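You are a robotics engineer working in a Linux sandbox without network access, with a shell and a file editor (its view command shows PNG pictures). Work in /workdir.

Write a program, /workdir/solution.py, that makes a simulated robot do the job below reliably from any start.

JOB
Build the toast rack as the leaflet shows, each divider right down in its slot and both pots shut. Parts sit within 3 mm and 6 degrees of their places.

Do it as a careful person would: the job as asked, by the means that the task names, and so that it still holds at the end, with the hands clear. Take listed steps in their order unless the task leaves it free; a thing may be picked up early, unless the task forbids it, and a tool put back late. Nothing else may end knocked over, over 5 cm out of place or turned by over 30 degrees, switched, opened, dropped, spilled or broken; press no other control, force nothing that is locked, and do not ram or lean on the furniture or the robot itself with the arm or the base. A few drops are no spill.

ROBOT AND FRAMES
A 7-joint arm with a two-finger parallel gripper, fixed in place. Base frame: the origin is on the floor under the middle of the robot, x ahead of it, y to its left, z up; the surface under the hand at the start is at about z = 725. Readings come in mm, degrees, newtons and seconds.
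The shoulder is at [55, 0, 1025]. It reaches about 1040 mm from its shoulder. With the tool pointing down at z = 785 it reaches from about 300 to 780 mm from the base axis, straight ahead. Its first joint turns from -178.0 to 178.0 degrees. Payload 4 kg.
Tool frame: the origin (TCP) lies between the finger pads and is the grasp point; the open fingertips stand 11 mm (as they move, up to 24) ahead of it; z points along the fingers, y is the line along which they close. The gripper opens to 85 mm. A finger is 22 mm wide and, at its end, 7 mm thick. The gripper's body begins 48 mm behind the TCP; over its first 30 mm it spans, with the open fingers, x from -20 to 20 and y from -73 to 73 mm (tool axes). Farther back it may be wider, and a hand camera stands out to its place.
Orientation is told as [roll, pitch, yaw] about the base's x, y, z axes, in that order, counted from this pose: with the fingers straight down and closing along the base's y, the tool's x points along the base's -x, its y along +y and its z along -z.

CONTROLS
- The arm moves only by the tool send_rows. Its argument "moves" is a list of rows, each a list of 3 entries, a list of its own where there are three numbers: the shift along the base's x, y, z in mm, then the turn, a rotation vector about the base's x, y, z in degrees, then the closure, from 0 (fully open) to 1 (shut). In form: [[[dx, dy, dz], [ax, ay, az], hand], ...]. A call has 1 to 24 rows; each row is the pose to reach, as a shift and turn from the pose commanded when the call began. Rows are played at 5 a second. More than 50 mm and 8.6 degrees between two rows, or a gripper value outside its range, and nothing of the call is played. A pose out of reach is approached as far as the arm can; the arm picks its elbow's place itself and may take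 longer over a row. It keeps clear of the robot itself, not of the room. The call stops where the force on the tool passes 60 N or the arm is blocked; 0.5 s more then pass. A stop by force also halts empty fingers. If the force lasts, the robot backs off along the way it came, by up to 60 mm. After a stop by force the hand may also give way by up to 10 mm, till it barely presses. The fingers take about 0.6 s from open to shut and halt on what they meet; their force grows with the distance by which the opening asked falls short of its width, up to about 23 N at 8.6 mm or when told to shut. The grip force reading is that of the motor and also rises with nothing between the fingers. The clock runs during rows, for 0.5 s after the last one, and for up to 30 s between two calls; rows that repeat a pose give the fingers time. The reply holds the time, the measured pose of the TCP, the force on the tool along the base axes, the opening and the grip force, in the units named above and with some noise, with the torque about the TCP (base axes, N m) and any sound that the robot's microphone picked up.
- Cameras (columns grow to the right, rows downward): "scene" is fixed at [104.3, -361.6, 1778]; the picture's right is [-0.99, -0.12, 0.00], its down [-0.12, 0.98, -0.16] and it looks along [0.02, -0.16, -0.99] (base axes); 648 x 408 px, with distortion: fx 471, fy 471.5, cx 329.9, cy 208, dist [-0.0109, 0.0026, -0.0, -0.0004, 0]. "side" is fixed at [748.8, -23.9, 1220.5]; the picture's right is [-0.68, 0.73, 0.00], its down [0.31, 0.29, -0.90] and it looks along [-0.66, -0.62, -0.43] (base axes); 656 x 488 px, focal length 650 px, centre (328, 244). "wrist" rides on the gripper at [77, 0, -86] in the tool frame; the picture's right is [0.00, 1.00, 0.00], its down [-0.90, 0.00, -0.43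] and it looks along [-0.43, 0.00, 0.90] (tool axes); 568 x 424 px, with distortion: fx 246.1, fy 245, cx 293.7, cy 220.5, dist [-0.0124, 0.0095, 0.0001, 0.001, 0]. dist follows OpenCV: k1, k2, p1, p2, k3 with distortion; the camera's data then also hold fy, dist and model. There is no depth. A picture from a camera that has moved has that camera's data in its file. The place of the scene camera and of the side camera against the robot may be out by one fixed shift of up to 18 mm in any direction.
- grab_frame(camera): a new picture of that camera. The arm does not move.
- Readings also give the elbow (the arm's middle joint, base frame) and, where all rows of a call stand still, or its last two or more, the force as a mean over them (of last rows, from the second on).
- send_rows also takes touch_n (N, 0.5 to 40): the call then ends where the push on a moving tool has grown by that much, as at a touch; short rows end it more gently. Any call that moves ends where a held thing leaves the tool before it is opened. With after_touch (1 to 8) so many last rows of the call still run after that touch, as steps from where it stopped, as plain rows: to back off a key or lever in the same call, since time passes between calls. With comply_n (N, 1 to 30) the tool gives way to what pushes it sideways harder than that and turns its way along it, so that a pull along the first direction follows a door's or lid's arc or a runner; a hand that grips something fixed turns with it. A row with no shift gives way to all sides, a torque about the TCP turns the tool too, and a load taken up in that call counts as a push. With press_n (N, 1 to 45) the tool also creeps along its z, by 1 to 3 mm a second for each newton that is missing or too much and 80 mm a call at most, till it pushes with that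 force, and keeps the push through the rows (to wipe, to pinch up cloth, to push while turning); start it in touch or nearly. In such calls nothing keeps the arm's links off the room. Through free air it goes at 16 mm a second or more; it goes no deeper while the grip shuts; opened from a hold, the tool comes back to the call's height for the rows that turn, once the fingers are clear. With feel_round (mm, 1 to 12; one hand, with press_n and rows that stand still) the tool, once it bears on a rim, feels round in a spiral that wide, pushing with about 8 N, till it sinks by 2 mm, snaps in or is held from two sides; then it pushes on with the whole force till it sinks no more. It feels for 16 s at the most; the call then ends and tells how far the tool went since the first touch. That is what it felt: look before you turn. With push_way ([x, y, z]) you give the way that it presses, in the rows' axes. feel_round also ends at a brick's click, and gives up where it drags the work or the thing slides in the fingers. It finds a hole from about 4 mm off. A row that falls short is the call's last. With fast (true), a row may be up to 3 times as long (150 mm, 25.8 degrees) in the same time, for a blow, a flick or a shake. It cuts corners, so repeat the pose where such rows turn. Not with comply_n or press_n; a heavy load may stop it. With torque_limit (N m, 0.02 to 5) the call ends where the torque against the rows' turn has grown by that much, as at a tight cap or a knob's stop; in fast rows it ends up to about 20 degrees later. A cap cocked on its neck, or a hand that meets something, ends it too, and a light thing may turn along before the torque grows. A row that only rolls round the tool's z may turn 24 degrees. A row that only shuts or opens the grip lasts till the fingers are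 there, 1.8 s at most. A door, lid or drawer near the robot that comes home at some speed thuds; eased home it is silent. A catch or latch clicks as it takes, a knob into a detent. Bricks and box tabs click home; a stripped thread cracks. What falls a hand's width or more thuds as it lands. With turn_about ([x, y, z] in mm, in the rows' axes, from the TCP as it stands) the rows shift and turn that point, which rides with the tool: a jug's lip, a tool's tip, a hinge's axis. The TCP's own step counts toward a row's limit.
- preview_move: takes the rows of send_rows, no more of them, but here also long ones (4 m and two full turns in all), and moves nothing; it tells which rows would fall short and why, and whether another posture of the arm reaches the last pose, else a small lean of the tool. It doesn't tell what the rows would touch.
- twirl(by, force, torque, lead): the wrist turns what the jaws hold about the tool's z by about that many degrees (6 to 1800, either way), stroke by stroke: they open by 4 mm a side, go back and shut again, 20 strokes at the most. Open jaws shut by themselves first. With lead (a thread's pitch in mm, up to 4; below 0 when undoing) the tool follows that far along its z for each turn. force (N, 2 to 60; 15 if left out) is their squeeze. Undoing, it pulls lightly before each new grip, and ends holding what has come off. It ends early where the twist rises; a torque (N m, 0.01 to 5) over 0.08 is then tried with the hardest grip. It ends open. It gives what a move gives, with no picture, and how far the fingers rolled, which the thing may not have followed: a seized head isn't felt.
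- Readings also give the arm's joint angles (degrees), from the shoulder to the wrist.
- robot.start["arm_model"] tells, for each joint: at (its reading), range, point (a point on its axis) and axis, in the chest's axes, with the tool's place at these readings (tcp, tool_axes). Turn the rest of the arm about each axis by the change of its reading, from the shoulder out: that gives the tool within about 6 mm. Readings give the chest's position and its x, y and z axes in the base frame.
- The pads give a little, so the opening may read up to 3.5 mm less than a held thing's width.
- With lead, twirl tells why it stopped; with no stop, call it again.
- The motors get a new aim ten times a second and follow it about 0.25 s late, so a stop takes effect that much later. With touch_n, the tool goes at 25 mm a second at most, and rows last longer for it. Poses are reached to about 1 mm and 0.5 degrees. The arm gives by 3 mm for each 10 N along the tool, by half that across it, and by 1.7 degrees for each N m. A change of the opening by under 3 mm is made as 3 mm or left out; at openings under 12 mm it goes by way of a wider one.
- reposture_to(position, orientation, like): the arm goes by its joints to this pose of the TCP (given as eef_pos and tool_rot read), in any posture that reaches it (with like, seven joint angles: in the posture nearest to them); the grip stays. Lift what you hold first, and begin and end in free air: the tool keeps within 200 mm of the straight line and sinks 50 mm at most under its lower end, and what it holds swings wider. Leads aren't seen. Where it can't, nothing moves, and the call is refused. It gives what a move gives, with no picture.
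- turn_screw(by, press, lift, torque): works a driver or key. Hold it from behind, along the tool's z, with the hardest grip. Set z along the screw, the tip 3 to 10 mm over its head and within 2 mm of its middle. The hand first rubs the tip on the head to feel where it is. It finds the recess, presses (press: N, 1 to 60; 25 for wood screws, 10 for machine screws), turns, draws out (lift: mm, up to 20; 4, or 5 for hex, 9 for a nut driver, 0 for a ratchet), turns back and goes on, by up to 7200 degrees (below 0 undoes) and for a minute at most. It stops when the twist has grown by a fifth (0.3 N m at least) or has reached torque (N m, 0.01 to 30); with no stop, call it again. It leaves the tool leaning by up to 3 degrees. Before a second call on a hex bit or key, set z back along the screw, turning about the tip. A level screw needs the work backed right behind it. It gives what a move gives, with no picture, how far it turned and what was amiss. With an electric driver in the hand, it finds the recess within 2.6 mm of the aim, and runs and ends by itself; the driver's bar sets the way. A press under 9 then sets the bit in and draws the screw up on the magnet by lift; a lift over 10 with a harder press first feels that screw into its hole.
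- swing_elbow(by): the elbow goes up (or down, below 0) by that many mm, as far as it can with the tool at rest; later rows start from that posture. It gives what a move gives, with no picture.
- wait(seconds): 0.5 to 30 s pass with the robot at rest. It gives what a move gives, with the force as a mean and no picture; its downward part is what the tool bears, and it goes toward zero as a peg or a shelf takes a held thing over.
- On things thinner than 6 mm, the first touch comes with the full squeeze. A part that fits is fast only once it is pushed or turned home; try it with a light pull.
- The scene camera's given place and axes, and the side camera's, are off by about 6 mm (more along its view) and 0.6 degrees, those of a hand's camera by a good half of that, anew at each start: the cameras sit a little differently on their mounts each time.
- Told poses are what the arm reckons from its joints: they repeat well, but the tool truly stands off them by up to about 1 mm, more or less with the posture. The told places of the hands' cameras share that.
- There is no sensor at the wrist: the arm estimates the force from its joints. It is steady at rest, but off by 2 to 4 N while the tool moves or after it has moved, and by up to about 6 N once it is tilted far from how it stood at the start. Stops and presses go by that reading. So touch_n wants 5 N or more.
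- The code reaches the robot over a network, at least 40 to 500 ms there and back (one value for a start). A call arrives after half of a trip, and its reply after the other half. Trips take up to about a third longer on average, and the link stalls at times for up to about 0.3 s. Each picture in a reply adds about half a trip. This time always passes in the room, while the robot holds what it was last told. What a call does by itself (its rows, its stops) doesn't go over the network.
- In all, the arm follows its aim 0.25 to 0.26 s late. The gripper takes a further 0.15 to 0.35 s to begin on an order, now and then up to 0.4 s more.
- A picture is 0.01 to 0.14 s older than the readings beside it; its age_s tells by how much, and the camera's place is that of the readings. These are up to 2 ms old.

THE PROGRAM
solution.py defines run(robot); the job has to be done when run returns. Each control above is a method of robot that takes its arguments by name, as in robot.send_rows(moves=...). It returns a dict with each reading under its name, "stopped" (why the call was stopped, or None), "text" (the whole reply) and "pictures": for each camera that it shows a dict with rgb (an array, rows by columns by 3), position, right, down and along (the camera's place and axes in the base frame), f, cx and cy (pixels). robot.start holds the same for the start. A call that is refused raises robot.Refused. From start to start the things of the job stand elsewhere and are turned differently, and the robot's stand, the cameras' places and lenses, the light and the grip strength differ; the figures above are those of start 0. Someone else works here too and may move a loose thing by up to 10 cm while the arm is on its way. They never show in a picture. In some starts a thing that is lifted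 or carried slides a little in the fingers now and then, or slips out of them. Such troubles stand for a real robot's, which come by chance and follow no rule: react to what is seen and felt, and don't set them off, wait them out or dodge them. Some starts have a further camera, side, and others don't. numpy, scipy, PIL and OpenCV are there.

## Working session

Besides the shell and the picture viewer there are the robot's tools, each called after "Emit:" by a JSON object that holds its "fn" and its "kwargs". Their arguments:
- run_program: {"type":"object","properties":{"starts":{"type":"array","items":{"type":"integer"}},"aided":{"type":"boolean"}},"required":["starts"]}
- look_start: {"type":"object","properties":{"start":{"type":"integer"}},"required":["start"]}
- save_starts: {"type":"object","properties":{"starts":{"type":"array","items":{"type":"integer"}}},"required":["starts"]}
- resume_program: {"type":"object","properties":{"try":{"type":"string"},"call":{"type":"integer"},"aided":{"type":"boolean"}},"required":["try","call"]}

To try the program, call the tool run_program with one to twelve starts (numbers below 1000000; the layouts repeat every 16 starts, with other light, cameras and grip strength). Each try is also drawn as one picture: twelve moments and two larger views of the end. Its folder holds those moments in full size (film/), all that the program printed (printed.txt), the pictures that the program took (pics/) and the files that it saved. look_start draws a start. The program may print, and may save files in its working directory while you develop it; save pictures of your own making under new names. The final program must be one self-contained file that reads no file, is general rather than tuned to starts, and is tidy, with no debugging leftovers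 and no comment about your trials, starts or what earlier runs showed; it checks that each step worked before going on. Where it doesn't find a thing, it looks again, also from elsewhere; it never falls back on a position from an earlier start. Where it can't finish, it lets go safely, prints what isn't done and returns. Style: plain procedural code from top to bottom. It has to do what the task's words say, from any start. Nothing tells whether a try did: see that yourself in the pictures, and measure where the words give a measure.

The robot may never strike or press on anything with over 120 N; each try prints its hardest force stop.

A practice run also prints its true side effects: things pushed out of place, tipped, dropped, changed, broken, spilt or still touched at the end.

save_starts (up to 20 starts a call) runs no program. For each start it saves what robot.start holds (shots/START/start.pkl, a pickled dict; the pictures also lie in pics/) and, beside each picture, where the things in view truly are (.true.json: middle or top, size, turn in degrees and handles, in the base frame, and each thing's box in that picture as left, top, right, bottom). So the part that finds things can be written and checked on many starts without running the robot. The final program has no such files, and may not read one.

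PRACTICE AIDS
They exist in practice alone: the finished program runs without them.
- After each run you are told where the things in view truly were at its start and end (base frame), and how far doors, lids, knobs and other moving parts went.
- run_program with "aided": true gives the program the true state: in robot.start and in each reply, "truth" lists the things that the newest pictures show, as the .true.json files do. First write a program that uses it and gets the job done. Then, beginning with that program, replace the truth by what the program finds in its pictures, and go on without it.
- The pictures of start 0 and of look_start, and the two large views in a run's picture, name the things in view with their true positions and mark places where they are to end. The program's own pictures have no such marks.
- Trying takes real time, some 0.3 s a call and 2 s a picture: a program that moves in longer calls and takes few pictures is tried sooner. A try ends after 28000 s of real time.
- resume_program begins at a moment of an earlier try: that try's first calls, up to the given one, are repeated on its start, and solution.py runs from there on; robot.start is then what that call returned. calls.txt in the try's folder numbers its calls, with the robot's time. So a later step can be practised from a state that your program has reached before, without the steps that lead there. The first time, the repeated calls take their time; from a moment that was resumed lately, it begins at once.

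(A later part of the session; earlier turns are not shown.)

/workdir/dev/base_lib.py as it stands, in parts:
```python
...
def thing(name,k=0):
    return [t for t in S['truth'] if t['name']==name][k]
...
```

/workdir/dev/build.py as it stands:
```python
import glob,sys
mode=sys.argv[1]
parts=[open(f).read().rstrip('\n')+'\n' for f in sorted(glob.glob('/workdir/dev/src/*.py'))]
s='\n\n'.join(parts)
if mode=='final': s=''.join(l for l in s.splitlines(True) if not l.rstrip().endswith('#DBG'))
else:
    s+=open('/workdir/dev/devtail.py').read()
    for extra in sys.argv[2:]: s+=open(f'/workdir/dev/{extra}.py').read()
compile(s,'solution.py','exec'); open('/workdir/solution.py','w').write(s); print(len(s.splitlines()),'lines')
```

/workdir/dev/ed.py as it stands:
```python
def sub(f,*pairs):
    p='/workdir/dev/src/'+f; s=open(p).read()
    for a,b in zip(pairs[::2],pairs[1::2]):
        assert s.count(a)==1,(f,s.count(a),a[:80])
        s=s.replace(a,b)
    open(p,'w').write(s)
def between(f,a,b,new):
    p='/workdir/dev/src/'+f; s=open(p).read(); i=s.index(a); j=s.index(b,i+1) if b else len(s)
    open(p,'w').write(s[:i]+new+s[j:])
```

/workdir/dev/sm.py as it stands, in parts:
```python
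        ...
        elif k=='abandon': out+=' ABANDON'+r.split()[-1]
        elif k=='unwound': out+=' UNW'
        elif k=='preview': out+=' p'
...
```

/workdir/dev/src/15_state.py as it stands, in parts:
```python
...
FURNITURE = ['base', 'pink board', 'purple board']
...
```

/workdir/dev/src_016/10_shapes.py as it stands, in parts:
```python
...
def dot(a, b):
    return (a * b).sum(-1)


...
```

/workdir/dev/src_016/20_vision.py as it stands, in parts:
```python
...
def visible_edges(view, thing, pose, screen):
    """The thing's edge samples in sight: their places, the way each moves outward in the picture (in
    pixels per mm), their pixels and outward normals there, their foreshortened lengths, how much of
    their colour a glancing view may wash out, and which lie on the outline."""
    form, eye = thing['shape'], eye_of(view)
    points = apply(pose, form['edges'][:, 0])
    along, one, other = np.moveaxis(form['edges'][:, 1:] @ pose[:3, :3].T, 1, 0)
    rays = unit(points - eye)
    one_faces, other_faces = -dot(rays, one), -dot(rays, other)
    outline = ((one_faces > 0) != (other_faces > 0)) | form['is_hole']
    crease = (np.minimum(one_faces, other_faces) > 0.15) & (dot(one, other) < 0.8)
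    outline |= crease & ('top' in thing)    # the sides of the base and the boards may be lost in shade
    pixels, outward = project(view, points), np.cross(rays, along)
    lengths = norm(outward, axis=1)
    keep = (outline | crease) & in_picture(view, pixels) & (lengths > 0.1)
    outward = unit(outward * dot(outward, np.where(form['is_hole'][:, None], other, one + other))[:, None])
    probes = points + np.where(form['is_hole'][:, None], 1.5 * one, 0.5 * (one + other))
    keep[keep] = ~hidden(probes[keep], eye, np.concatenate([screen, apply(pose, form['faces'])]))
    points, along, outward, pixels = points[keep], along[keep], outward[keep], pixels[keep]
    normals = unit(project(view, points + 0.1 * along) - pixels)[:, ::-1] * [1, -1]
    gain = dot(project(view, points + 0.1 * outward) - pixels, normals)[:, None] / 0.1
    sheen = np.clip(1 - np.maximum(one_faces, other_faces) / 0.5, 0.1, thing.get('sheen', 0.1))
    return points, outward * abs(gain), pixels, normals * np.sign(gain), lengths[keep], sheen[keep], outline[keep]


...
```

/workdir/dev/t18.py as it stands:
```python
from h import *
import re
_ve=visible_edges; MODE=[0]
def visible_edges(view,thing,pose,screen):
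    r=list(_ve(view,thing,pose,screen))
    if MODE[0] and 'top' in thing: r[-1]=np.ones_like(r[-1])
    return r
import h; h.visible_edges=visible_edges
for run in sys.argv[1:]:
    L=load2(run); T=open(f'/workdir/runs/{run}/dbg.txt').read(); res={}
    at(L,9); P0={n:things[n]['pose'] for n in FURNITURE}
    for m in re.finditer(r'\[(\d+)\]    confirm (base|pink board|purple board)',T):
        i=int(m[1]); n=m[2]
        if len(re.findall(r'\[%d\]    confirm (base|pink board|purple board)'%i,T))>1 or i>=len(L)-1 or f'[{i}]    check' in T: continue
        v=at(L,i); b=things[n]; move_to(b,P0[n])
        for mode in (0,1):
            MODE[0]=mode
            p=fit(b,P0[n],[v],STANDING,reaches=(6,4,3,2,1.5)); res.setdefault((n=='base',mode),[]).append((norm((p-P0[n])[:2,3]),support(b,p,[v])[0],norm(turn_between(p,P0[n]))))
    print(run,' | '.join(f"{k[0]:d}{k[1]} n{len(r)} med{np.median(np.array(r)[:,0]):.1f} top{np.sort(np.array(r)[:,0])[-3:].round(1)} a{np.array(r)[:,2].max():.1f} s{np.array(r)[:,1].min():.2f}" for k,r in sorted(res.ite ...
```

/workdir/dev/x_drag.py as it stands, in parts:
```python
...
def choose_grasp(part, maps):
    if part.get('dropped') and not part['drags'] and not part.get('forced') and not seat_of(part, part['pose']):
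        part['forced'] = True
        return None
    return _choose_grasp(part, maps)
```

View /workdir/pics/a.png

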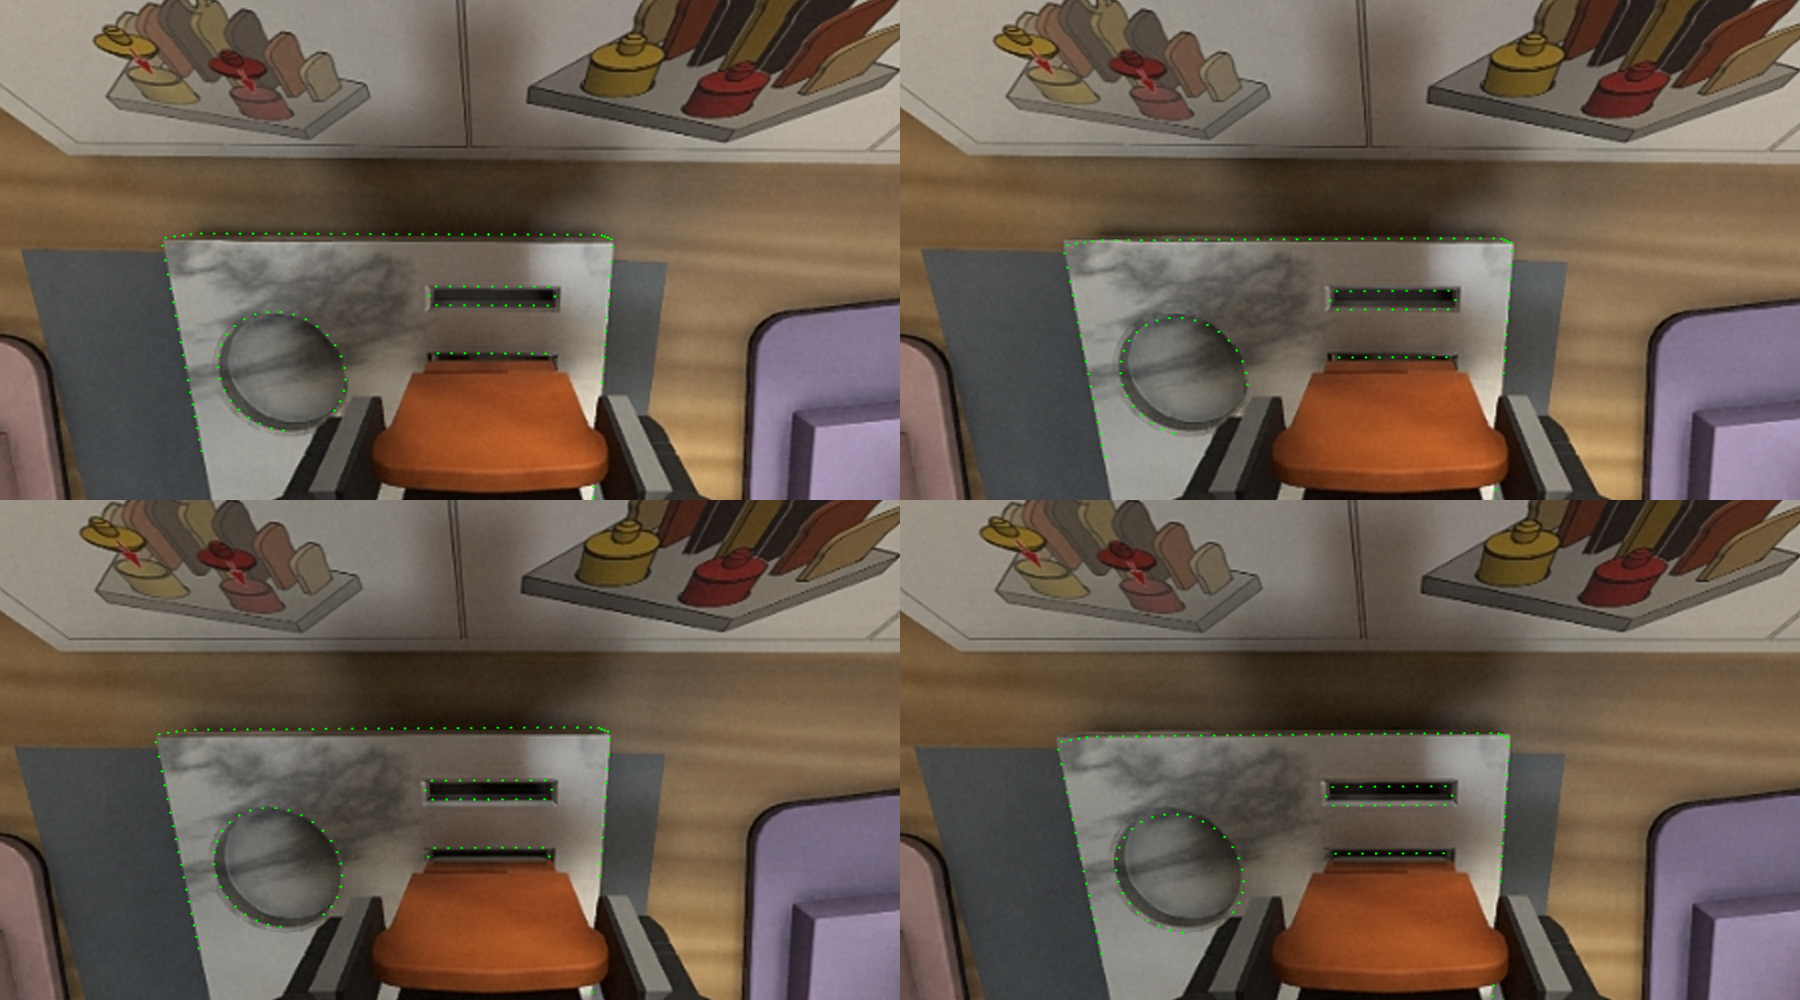

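```bash
cd /workdir/dev && export OMP_NUM_THREADS=1 OPENBLAS_NUM_THREADS=1 && python - <<'E'
from ed import *
sub('20_vision.py','''    outline |= crease & ('top' in thing)    # the sides of the base and the boards may be lost in shade
''','''    if thing['name'] in FURNITURE:  # its sides may be lost in shade, so every rim of a well-seen face counts
        outline = (np.maximum(one_faces, other_faces) > 0.3) & (dot(one, other) < 0.8) | form['is_hole']
''')
E
sed -i 's/for mode in (0,1)/for mode in (0,)/' t18.py
(python t18.py 016_start13 016_start2 015_start13 015_start0 015_start3 015_start6 013_start1 013_start2 013_start4 > /tmp/a.txt & python t18.py 016_start12 016_start14 013_start5 013_start11 014_start7 014_start8 014_start9 014_start10 > /tmp/b.txt; wait); cat /tmp/a.txt /tmp/b.txt;  f(){ grep -E "^\[($2)\]" /workdir/runs/016_start$1/dbg.txt | grep -E "grasp |grip |confirm|lowered|place|home|inspect" | cut -c1-200; echo; }; f 2 "11[2-7]|14[0-4]"
```

```text
016_start13 00 n7 med0.8 top[0.8 1.  1.2] a0.1 s0.79 | 10 n25 med0.7 top[1.3 1.6 1.6] a0.3 s0.59
016_start2 00 n39 med1.4 top[1.7 1.7 1.8] a0.4 s0.64 | 10 n29 med0.5 top[1.1 1.7 1.8] a0.2 s0.66
015_start13 00 n10 med0.7 top[1.3 1.4 1.4] a0.1 s0.81 | 10 n33 med0.6 top[0.8 0.8 1. ] a0.2 s0.59
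015_start0 00 n13 med0.7 top[0.9 1.  1.1] a0.2 s0.79 | 10 n21 med0.4 top[0.9 1.2 1.3] a0.3 s0.63
015_start3 00 n10 med0.8 top[1.  1.7 1.9] a0.3 s0.63 | 10 n24 med0.7 top[1.1 1.3 1.5] a0.3 s0.68
015_start6 00 n7 med0.7 top[1.5 1.8 2. ] a0.7 s0.74 | 10 n21 med0.3 top[0.5 0.6 0.7] a0.4 s0.54
013_start1 00 n7 med0.7 top[1.1 1.7 1.8] a0.3 s0.77 | 10 n35 med0.3 top[1.6 1.7 1.7] a0.3 s0.51
013_start2 00 n7 med0.8 top[0.8 1.  1. ] a0.4 s0.79 | 10 n27 med0.3 top[0.6 0.7 0.8] a0.2 s0.62
013_start4 00 n7 med0.6 top[0.8 1.  1.1] a0.1 s0.80 | 10 n28 med0.4 top[0.6 0.8 1.1] a0.3 s0.47
016_start12 00 n10 med0.7 top[1.2 1.2 1.3] a0.2 s0.66 | 10 n31 med0.5 top[1.3 1.3 1.5] a0.3 s0.55
016_start14 00 n11 med0.6 top[0.9 1.  1.3] a0.3 s0.49 | 10 n28 med0.4 top[0.8 1.2 1.2] a0.3 s0.44
013_start5 00 n7 med0.7 top[1.8 1.9 2.1] a0.2 s0.82 | 10 n31 med0.7 top[1.9 2.  2.2] a0.3 s0.58
013_start11 00 n13 med0.7 top[1.5 1.5 2.1] a0.2 s0.74 | 10 n24 med0.6 top[0.9 0.9 1. ] a0.3 s0.63
014_start7 00 n7 med1.5 top[1.7 1.8 1.9] a0.2 s0.81 | 10 n26 med0.5 top[1.1 1.2 1.4] a0.3 s0.57
014_start8 00 n7 med1.7 top[1.8 2.2 2.4] a0.9 s0.76 | 10 n28 med0.9 top[2.  2.2 2.2] a0.4 s0.54
014_start9 00 n12 med1.8 top[2.  2.1 2.2] a0.5 s0.76 | 10 n25 med0.5 top[0.8 1.1 1.2] a0.2 s0.61
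014_start10 00 n11 med2.2 top[2.3 2.4 2.4] a0.2 s0.68 | 10 n21 med0.3 top[0.6 1.  1. ] a0.2 s0.54
[112]    inspect left medium divider [ 576.5 -201.6  737.5] [0.5 0.8 0. ] 0.83 <[0.5 0.4 1.5] t90:90>
[112]    grasp 14.4 69 [-46.7  29.1  77.4] 72
[113]    confirm left medium divider [ 1.3 -0.4  1.9] [ 0.6 -0.2  0.2] 0.8 <[1.6 1.9 0.6] t89:90>
[113]    place 9.4 pink board [72.  70.  11.5] [0. 0. 1.] [ 29.7 -18.5  91.5]
[114]    grip 0.8 0.82 107 107 [ 0.1 -0.1  0.7] [-0.3  0.2  0.4] | [-0.1 -0.1  1.4] [-0.3 -0.   0.6] <[0.5 1.3 2.1] t1:1> <[0.8 1.8 1.7] t1:1>
[114]    confirm pink board [-1.3 -0.3  0. ] [-0.   0.   0.1] 0.77 <[0.4 1.5 1.3] t0:0>
[115]    grip 0.79 0.83 100 101 [-0.1 -0.1  0.6] [-0.2  0.9  0.5] | [-0.6 -0.   1.3] [-0.1  1.3  0.9] <[-0.2  0.9  2.4] t1:1> <[0.2 1.5 2. ] t1:1>
[115]    confirm pink board [-1.6 -0.1  0. ] [ 0.  0. -0.] 0.62 <[1.1 2.9 1.3] t0:0>
[116]    grip 0.74 0.77 104 106 [-0.  -0.1  0.7] [-0.3  0.6  0.4] | [-0.7 -0.2  1. ] [-0.3  1.4  0.6] <[0.6 0.6 2.2] t0:0> <[0.9 1.  2.1] t0:0>
[116]    confirm pink board [-0.4  0.1  0. ] [0. 0. 0.] 0.58 <[1.5 3.2 1.3] t0:0>
[117]    grip 0.71 0.8 94 99 [-0.2 -0.1  0.5] [-0.3  1.3  0.5] | [-1.7 -0.1  0.9] [-0.3  3.6  0.7] <[0.2 0.5 2. ] t1:1> <[0.6 1.1 1.9] t3:1>
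[117]    confirm pink board [-0.   0.  -0.1] [ 0.  0. -0.] 0.59 <[1.5 3.2 1.2] t0:0>
[117]    lowered 12.3 [-0.2 -0.2] 56.9
[117]    place 9.5 pink board [72.  70.  11.5] [0. 0. 1.] [ 30.7 -19.2  91.7]
[140]    grip 0.74 0.78 103 105 [-0.1 -0.1  0.5] [-0.2  0.9  0.3] | [-1.2 -0.2  0.8] [-0.3  2.4  0.5] <[0.  0.5 1.8] t1:1> <[0.4 1.  1.8] t2:1>
[140]    confirm pink board [ 0.7 -0.5 -0.1] [-0.  -0.  -0.1] 0.69 <[1.9 2.7 0.5] t0:0>
[141]    grip 0.79 0.84 104 107 [-0.1 -0.1  0.5] [-0.2  0.8  0.4] | [-1.3 -0.1  1.2] [-0.1  2.   0.6] <[1.1 0.7 1.7] t0:1> <[1.6 1.5 1.4] t1:1>
[141]    confirm pink board [-0.9  0.4 -0. ] [-0.   0.   0.1] 0.6 <[2.8 3.2 0.5] t0:0>
[142]    grip 0.7 0.73 98 100 [-0.  -0.1  0.6] [-0.2  0.5  0.4] | [-0.8 -0.1  0.9] [-0.2  1.5  0.7] <[0.1 0.7 1.8] t1:1> <[0.4 1.1 1.7] t1:1>
[142]    confirm pink board [ 0.1  0.2 -0. ] [0. 0. 0.] 0.6 <[2.9 3.  0.5] t0:0>
[142]    lowered 13.6 [0.4 0. ] 56.9
[142]    place 9.7 pink board [-72.   70.   11.5] [0. 0. 1.] [ 30.2 -18.3  79.7]
[143]    grip 0.73 0.77 111 113 [ 0.  -0.1  0.6] [-0.2  0.5  0.3] | [-0.6 -0.1  1. ] [-0.4  1.1  0.6] <[0.4 0.6 1.7] t1:1> <[0.7 1.1 1.5] t1:1>
[143]    confirm pink board [ 2.8 -0.3  0.4] [ 0.  -0.1  0.1] 0.73 <[1.2 0.7 0.9] t0:0>
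[144]    grip 0.76 0.82 122 124 [ 0.1 -0.1  0.6] [-0.1  0.2  0.3] | [-0.1 -0.1  1.1] [-0.3  0.1  0.6] <[0.6 1.1 2.1] t0:1> <[0.8 1.5 1.9] t1:1>
[144]    confirm pink board [-0.   0.1  0.2] [-0.  -0.1  0.1] 0.6 <[1.3 0.7 1.1] t0:0>
[144]    lowered 1.7 [-0.  -0.5] 56.9
```

```bash
cd /workdir/dev && sed -i "s/part\['drags'\]/part['pushes']/; s/SEED, DROPS, CHANCE = 2, 2, .*/SEED, DROPS, CHANCE = 2, 3, dict(handle=0.3, divider=0.3, pot=0.4, lid=0.6)/" x_drag.py && sed -i "s/elif k=='unwound'/elif k=='push': out+=' PUSH'\n        elif k=='unwound'/" sm.py && python build.py dev x_drag
```

```text
1617 lines
```

Emit:
{"fn": "run_program", "kwargs": {"starts": [2,3,1,4,7,8], "aided": true}}

```text
start 2: the program ran to its end; ended at 2466 s after 1128 calls; force stops 0; side effects: none; picture: runs/017_start2/film.png
truly, at the start (base frame, mm): toast rack base middle [373.0, -417.0, 735.0], turned 146.0 degrees; brass ring handle middle [296.0, -667.0, 800.0], turned -133.0 degrees; tall walnut divider middle [683.0, -277.0, 780.0], turned -122.0 degrees; tall walnut divider middle [632.0, -358.0, 780.0], turned -122.0 degrees; medium cherry divider middle [709.0, -236.0, 772.0], turned -122.0 degrees; medium cherry divider middle [263.0, -703.0, 772.0], turned -133.0 degrees; low maple divider middle [658.0, -317.0, 765.0], turned -122.0 degrees; low maple divider middle [328.0, -632.0, 765.0], turned -133.0 degrees; yellow butter pot middle [224.0, -488.0, 751.0], turned -42.0 degrees; yellow pot lid middle [745.0, -347.0, 743.0], turned -58.0 degrees; red jam pot middle [484.0, -257.0, 751.0], turned 120.0 degrees; red pot lid middle [105.0, -629.0, 745.0], turned 48.0 degrees; purple prep board middle [244.0, -620.0, 736.0], turned -133.0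 degrees
truly, at the end (base frame, mm): toast rack base middle [373.0, -417.0, 735.0], turned 146.0 degrees; brass ring handle middle [352.0, -447.0, 797.0], turned 146.0 degrees; tall walnut divider middle [332.0, -433.0, 777.0], turned 146.0 degrees; tall walnut divider middle [373.0, -461.0, 777.0], turned 146.0 degrees; medium cherry divider middle [394.0, -475.0, 769.0], turned 146.0 degrees; medium cherry divider middle [311.0, -419.0, 769.0], turned -34.0 degrees; low maple divider middle [415.0, -489.0, 762.0], turned 146.0 degrees; low maple divider middle [290.0, -405.0, 762.0], turned -34.0 degrees; yellow butter pot middle [433.0, -407.0, 754.0], turned -86.0 degrees; yellow pot lid middle [434.0, -407.0, 778.0], turned -89.0 degrees; red jam pot middle [358.0, -356.0, 754.0], turned 28.0 degrees; red pot lid middle [357.0, -356.0, 778.0], turned 92.0 degrees; pink prep board middle [611.0, -260.0, 736.0], turned -122.0 degrees; purple prep board middle [244.0, -620.0, 736.0], turned -133.0 degrees
The toast rack is built.

start 3: the program ran to its end; ended at 1150 s after 606 calls; force stops 0; side effects: none; picture: runs/017_start3/film.png
truly, at the start (base frame, mm): toast rack base middle [20.0, -574.0, 735.0], turned 88.0 degrees; brass ring handle middle [-240.0, -611.0, 800.0], turned -179.0 degrees; tall walnut divider middle [313.0, -578.0, 780.0], turned -172.0 degrees; tall walnut divider middle [218.0, -592.0, 780.0], turned -172.0 degrees; medium cherry divider middle [361.0, -572.0, 772.0], turned -172.0 degrees; medium cherry divider middle [-288.0, -612.0, 772.0], turned -179.0 degrees; low maple divider middle [266.0, -585.0, 765.0], turned -172.0 degrees; low maple divider middle [-192.0, -610.0, 765.0], turned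 -179.0 degrees; yellow butter pot middle [-170.0, -537.0, 751.0], turned -71.0 degrees; yellow pot lid middle [202.0, -363.0, 743.0], turned -79.0 degrees; red jam pot middle [214.0, -488.0, 751.0], turned 18.0 degrees; red pot lid middle [-365.0, -426.0, 742.0], turned 110.0 degrees; purple prep board middle [-242.0, -541.0, 736.0], turned -179.0 degrees
truly, at the end (base frame, mm): toast rack base middle [20.0, -574.0, 735.0], turned 88.0 degrees; brass ring handle middle [-16.0, -573.0, 797.0], turned -92.0 degrees; tall walnut divider middle [-15.0, -548.0, 777.0], turned -92.0 degrees; tall walnut divider middle [-17.0, -598.0, 777.0], turned 87.0 degrees; medium cherry divider middle [-14.0, -523.0, 769.0], turned 88.0 degrees; medium cherry divider middle [-18.0, -623.0, 769.0], turned 88.0 degrees; low maple divider middle [-13.0, -498.0, 762.0], turned 88.0 degrees; low maple divider middle [-19.0, -648.0, 762.0], turned -92.0 degrees; yellow butter pot middle [60.0, -621.0, 754.0], turned 19.0 degrees; yellow pot lid middle [60.0, -621.0, 778.0], turned -60.0 degrees; red jam pot middle [64.0, -530.0, 754.0], turned 68.0 degrees; red pot lid middle [65.0, -530.0, 778.0], turned -61.0 degrees; pink prep board middle [280.0, -512.0, 736.0], turned -172.0 degrees; purple prep board middle [-242.0, -541.0, 736.0], turned -179.0 degrees
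The toast rack is built.

start 1: the program ran to its end; ended at 1481 s after 720 calls; force stops 0; side effects: none; picture: runs/017_start1/film.png
truly, at the start (base frame, mm): toast rack base middle [88.0, -566.0, 735.0], turned -168.0 degrees; brass ring handle middle [-217.0, -636.0, 800.0], turned 169.0 degrees; tall walnut divider middle [359.0, -567.0, 780.0], turned 179.0 degrees; tall walnut divider middle [263.0, -566.0, 780.0], turned 179.0 degrees; medium cherry divider middle [407.0, -568.0, 772.0], turned 179.0 degrees; medium cherry divider middle [-264.0, -627.0, 772.0], turned 169.0 degrees; low maple divider middle [311.0, -567.0, 765.0], turned 179.0 degrees; low maple divider middle [-170.0, -646.0, 765.0], turned 169.0 degrees; yellow butter pot middle [-91.0, -642.0, 748.0], turned -153.0 degrees; yellow pot lid middle [251.0, -483.0, 745.0], turned -178.0 degrees; red jam pot middle [291.0, -421.0, 751.0], turned 179.0 degrees; red pot lid middle [-245.0, -450.0, 745.0], turned 147.0 degrees; purple prep board middle [-203.0, -568.0, 736.0], turned 169.0 degrees
truly, at the end (base frame, mm): toast rack base middle [88.0, -566.0, 735.0], turned -168.0 degrees; brass ring handle middle [95.0, -602.0, 797.0], turned -168.0 degrees; tall walnut divider middle [119.0, -597.0, 777.0], turned -168.0 degrees; tall walnut divider middle [70.0, -607.0, 777.0], turned 12.0 degrees; medium cherry divider middle [144.0, -592.0, 769.0], turned -168.0 degrees; medium cherry divider middle [46.0, -612.0, 769.0], turned -168.0 degrees; low maple divider middle [168.0, -586.0, 762.0], turned -168.0 degrees; low maple divider middle [22.0, -617.0, 762.0], turned -168.0 degrees; yellow butter pot middle [123.0, -515.0, 754.0], turned 172.0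 degrees; yellow pot lid middle [123.0, -515.0, 778.0], turned 172.0 degrees; red jam pot middle [35.0, -534.0, 754.0], turned 142.0 degrees; red pot lid middle [34.0, -534.0, 778.0], turned 179.0 degrees; pink prep board middle [335.0, -497.0, 736.0], turned 179.0 degrees; purple prep board middle [-203.0, -568.0, 736.0], turned 169.0 degrees
The toast rack is built.

start 4: the program ran to its end; ended at 1511 s after 775 calls; force stops 0; side effects: none; picture: runs/017_start4/film.png
truly, at the start (base frame, mm): toast rack base middle [30.0, -628.0, 735.0], turned -177.0 degrees; brass ring handle middle [-261.0, -583.0, 800.0], turned -173.0 degrees; tall walnut divider middle [300.0, -604.0, 780.0], turned 167.0 degrees; tall walnut divider middle [207.0, -582.0, 780.0], turned 167.0 degrees; medium cherry divider middle [347.0, -615.0, 772.0], turned 167.0 degrees; medium cherry divider middle [-309.0, -588.0, 772.0], turned -173.0 degrees; low maple divider middle [253.0, -593.0, 765.0], turned 167.0 degrees; low maple divider middle [-213.0, -577.0, 765.0], turned -173.0 degrees; yellow butter pot middle [-278.0, -371.0, 751.0], turned 97.0 degrees; yellow pot lid middle [438.0, -427.0, 743.0], turned -46.0 degrees; red jam pot middle [250.0, -475.0, 751.0], turned -178.0 degrees; red pot lid middle [-176.0, -405.0, 745.0], turned -92.0 degrees; pink prep board middle [293.0, -531.0, 736.0], turned 167.0 degrees
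truly, at the end (base frame, mm): toast rack base middle [30.0, -628.0, 735.0], turned -177.0 degrees; brass ring handle middle [31.0, -664.0, 797.0], turned 3.0 degrees; tall walnut divider middle [57.0, -663.0, 777.0], turned -177.0 degrees; tall walnut divider middle [6.0, -665.0, 777.0], turned 2.0 degrees; medium cherry divider middle [81.0, -662.0, 769.0], turned -177.0 degrees; medium cherry divider middle [-19.0, -667.0, 769.0], turned -177.0 degrees; low maple divider middle [106.0, -661.0, 762.0], turned -177.0 degrees; low maple divider middle [-43.0, -668.0, 762.0], turned -177.0 degrees; yellow butter pot middle [72.0, -583.0, 754.0], turned 144.0 degrees; yellow pot lid middle [72.0, -583.0, 778.0], turned -163.0 degrees; red jam pot middle [-17.0, -587.0, 754.0], turned 153.0 degrees; red pot lid middle [-17.0, -587.0, 778.0], turned -77.0 degrees; pink prep board middle [293.0, -531.0, 736.0], turned 167.0 degrees; purple prep board middle [-269.0, -513.0, 736.0], turned -173.0 degrees
The toast rack is built.

start 7: the program ran to its end; ended at 2738 s after 1416 calls; force stops 0; side effects: none; picture: runs/017_start7/film.png
truly, at the start (base frame, mm): toast rack base middle [10.0, -520.0, 735.0], turned -60.0 degrees; brass ring handle middle [-260.0, -589.0, 800.0], turned -173.0 degrees; tall walnut divider middle [305.0, -639.0, 780.0], turned 178.0 degrees; tall walnut divider middle [209.0, -635.0, 780.0], turned 178.0 degrees; medium cherry divider middle [353.0, -641.0, 772.0], turned 178.0 degrees; medium cherry divider middle [-308.0, -595.0, 772.0], turned -173.0 degrees; low maple divider middle [257.0, -637.0, 765.0], turned 178.0 degrees; low maple divider middle [-213.0, -583.0, 765.0], turned -173.0 degrees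; yellow butter pot middle [-201.0, -409.0, 751.0], turned -137.0 degrees; yellow pot lid middle [219.0, -352.0, 737.0], turned 173.0 degrees; red jam pot middle [228.0, -478.0, 751.0], turned -141.0 degrees; red pot lid middle [-374.0, -371.0, 742.0], turned 32.0 degrees; pink prep board middle [284.0, -568.0, 736.0], turned 178.0 degrees
truly, at the end (base frame, mm): toast rack base middle [10.0, -520.0, 735.0], turned -60.0 degrees; brass ring handle middle [41.0, -502.0, 797.0], turned -60.0 degrees; tall walnut divider middle [54.0, -524.0, 777.0], turned 120.0 degrees; tall walnut divider middle [29.0, -480.0, 777.0], turned -61.0 degrees; medium cherry divider middle [67.0, -545.0, 769.0], turned 120.0 degrees; medium cherry divider middle [17.0, -459.0, 769.0], turned -60.0 degrees; low maple divider middle [79.0, -567.0, 762.0], turned 120.0 degrees; low maple divider middle [4.0, -437.0, 762.0], turned 120.0 degrees; yellow butter pot middle [-270.0, -473.0, 751.0], turned -52.0 degrees; yellow pot lid middle [219.0, -352.0, 737.0], turned 173.0 degrees; red jam pot middle [-5.0, -581.0, 754.0], turned 147.0 degrees; red pot lid middle [-6.0, -580.0, 778.0], turned 41.0 degrees; purple prep board middle [-269.0, -519.0, 736.0], turned -173.0 degrees; pink prep board middle [284.0, -568.0, 736.0], turned 178.0 degrees
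Not done: yellow pot, yellow lid.

start 8: the program ran to its end; ended at 2014 s after 985 calls; force stops 0; side effects: none; picture: runs/017_start8/film.png
truly, at the start (base frame, mm): toast rack base middle [290.0, -361.0, 735.0], turned -117.0 degrees; brass ring handle middle [185.0, -638.0, 800.0], turned -130.0 degrees; tall walnut divider middle [596.0, -221.0, 780.0], turned -132.0 degrees; tall walnut divider middle [532.0, -293.0, 780.0], turned -132.0 degrees; medium cherry divider middle [628.0, -185.0, 772.0], turned -132.0 degrees; medium cherry divider middle [154.0, -675.0, 772.0], turned -130.0 degrees; low maple divider middle [564.0, -257.0, 765.0], turned -132.0 degrees; low maple divider middle [216.0, -602.0, 765.0], turned -130.0 degrees; yellow butter pot middle [133.0, -493.0, 751.0], turned -1.0 degrees; yellow pot lid middle [349.0, -152.0, 743.0], turned 103.0 degrees; red jam pot middle [441.0, -176.0, 751.0], turned -132.0 degrees; red pot lid middle [65.0, -423.0, 743.0], turned -42.0 degrees; pink prep board middle [527.0, -192.0, 736.0], turned -132.0 degrees
truly, at the end (base frame, mm): toast rack base middle [290.0, -361.0, 735.0], turned -117.0 degrees; brass ring handle middle [322.0, -378.0, 797.0], turned -117.0 degrees; tall walnut divider middle [334.0, -355.0, 777.0], turned -117.0 degrees; tall walnut divider middle [311.0, -400.0, 777.0], turned 62.0 degrees; medium cherry divider middle [346.0, -333.0, 769.0], turned -118.0 degrees; medium cherry divider middle [300.0, -422.0, 769.0], turned -117.0 degrees; low maple divider middle [357.0, -311.0, 762.0], turned -117.0 degrees; low maple divider middle [288.0, -444.0, 762.0], turned -117.0 degrees; yellow butter pot middle [273.0, -302.0, 754.0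], turned 119.0 degrees; yellow pot lid middle [272.0, -302.0, 778.0], turned 150.0 degrees; red jam pot middle [232.0, -382.0, 754.0], turned -144.0 degrees; red pot lid middle [231.0, -382.0, 778.0], turned -12.0 degrees; pink prep board middle [527.0, -192.0, 736.0], turned -132.0 degrees; purple prep board middle [137.0, -595.0, 736.0], turned -130.0 degrees
The toast rack is built.
```

```bash
cd /workdir; ls; ls dev; ls -d runs/* 2>/dev/null | tail -20; wc -l dev/src/*
```

```text
dev
mont.py
pics
runs
shots
solution.py
start0
aided.py
ba1.py
bad1.pkl
bad2.pkl
base_lib.py
build.py
chk.py
col.pkl
col2.py
collect.py
devtail.py
dist.py
ed.py
g9.pkl
geo.py
h.py
m.py
p1.txt
p2.txt
sm.py
src
src_016
t1.py
t10.py
t11.py
t12.py
t13.py
t14.py
t15.py
t16.py
t17.py
t18.py
t19.py
t2.py
t3.py
t4.py
t5.py
t6.py
t7.py
t8.py
t9.py
v.py
x_chaos.py
x_drag.py
x_face.py
z1.py
z2.py
z3.py
z4.py
z5.py
z6.py
runs/014_start8
runs/014_start9
runs/015_start0
runs/015_start13
runs/015_start3
runs/015_start6
runs/016_start12
runs/016_start13
runs/016_start14
runs/016_start15
runs/016_start2
runs/016_start3
runs/016_start5
runs/016_start6
runs/017_start1
runs/017_start2
runs/017_start3
runs/017_start4
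runs/017_start7
runs/017_start8
  170 dev/src/10_shapes.py
  141 dev/src/15_state.py
  226 dev/src/20_vision.py
  223 dev/src/25_search.py
   62 dev/src/27_map.py
  133 dev/src/30_motion.py
  137 dev/src/40_looking.py
  188 dev/src/50_planning.py
  205 dev/src/60_handling.py
   59 dev/src/70_run.py
 1544 total
```

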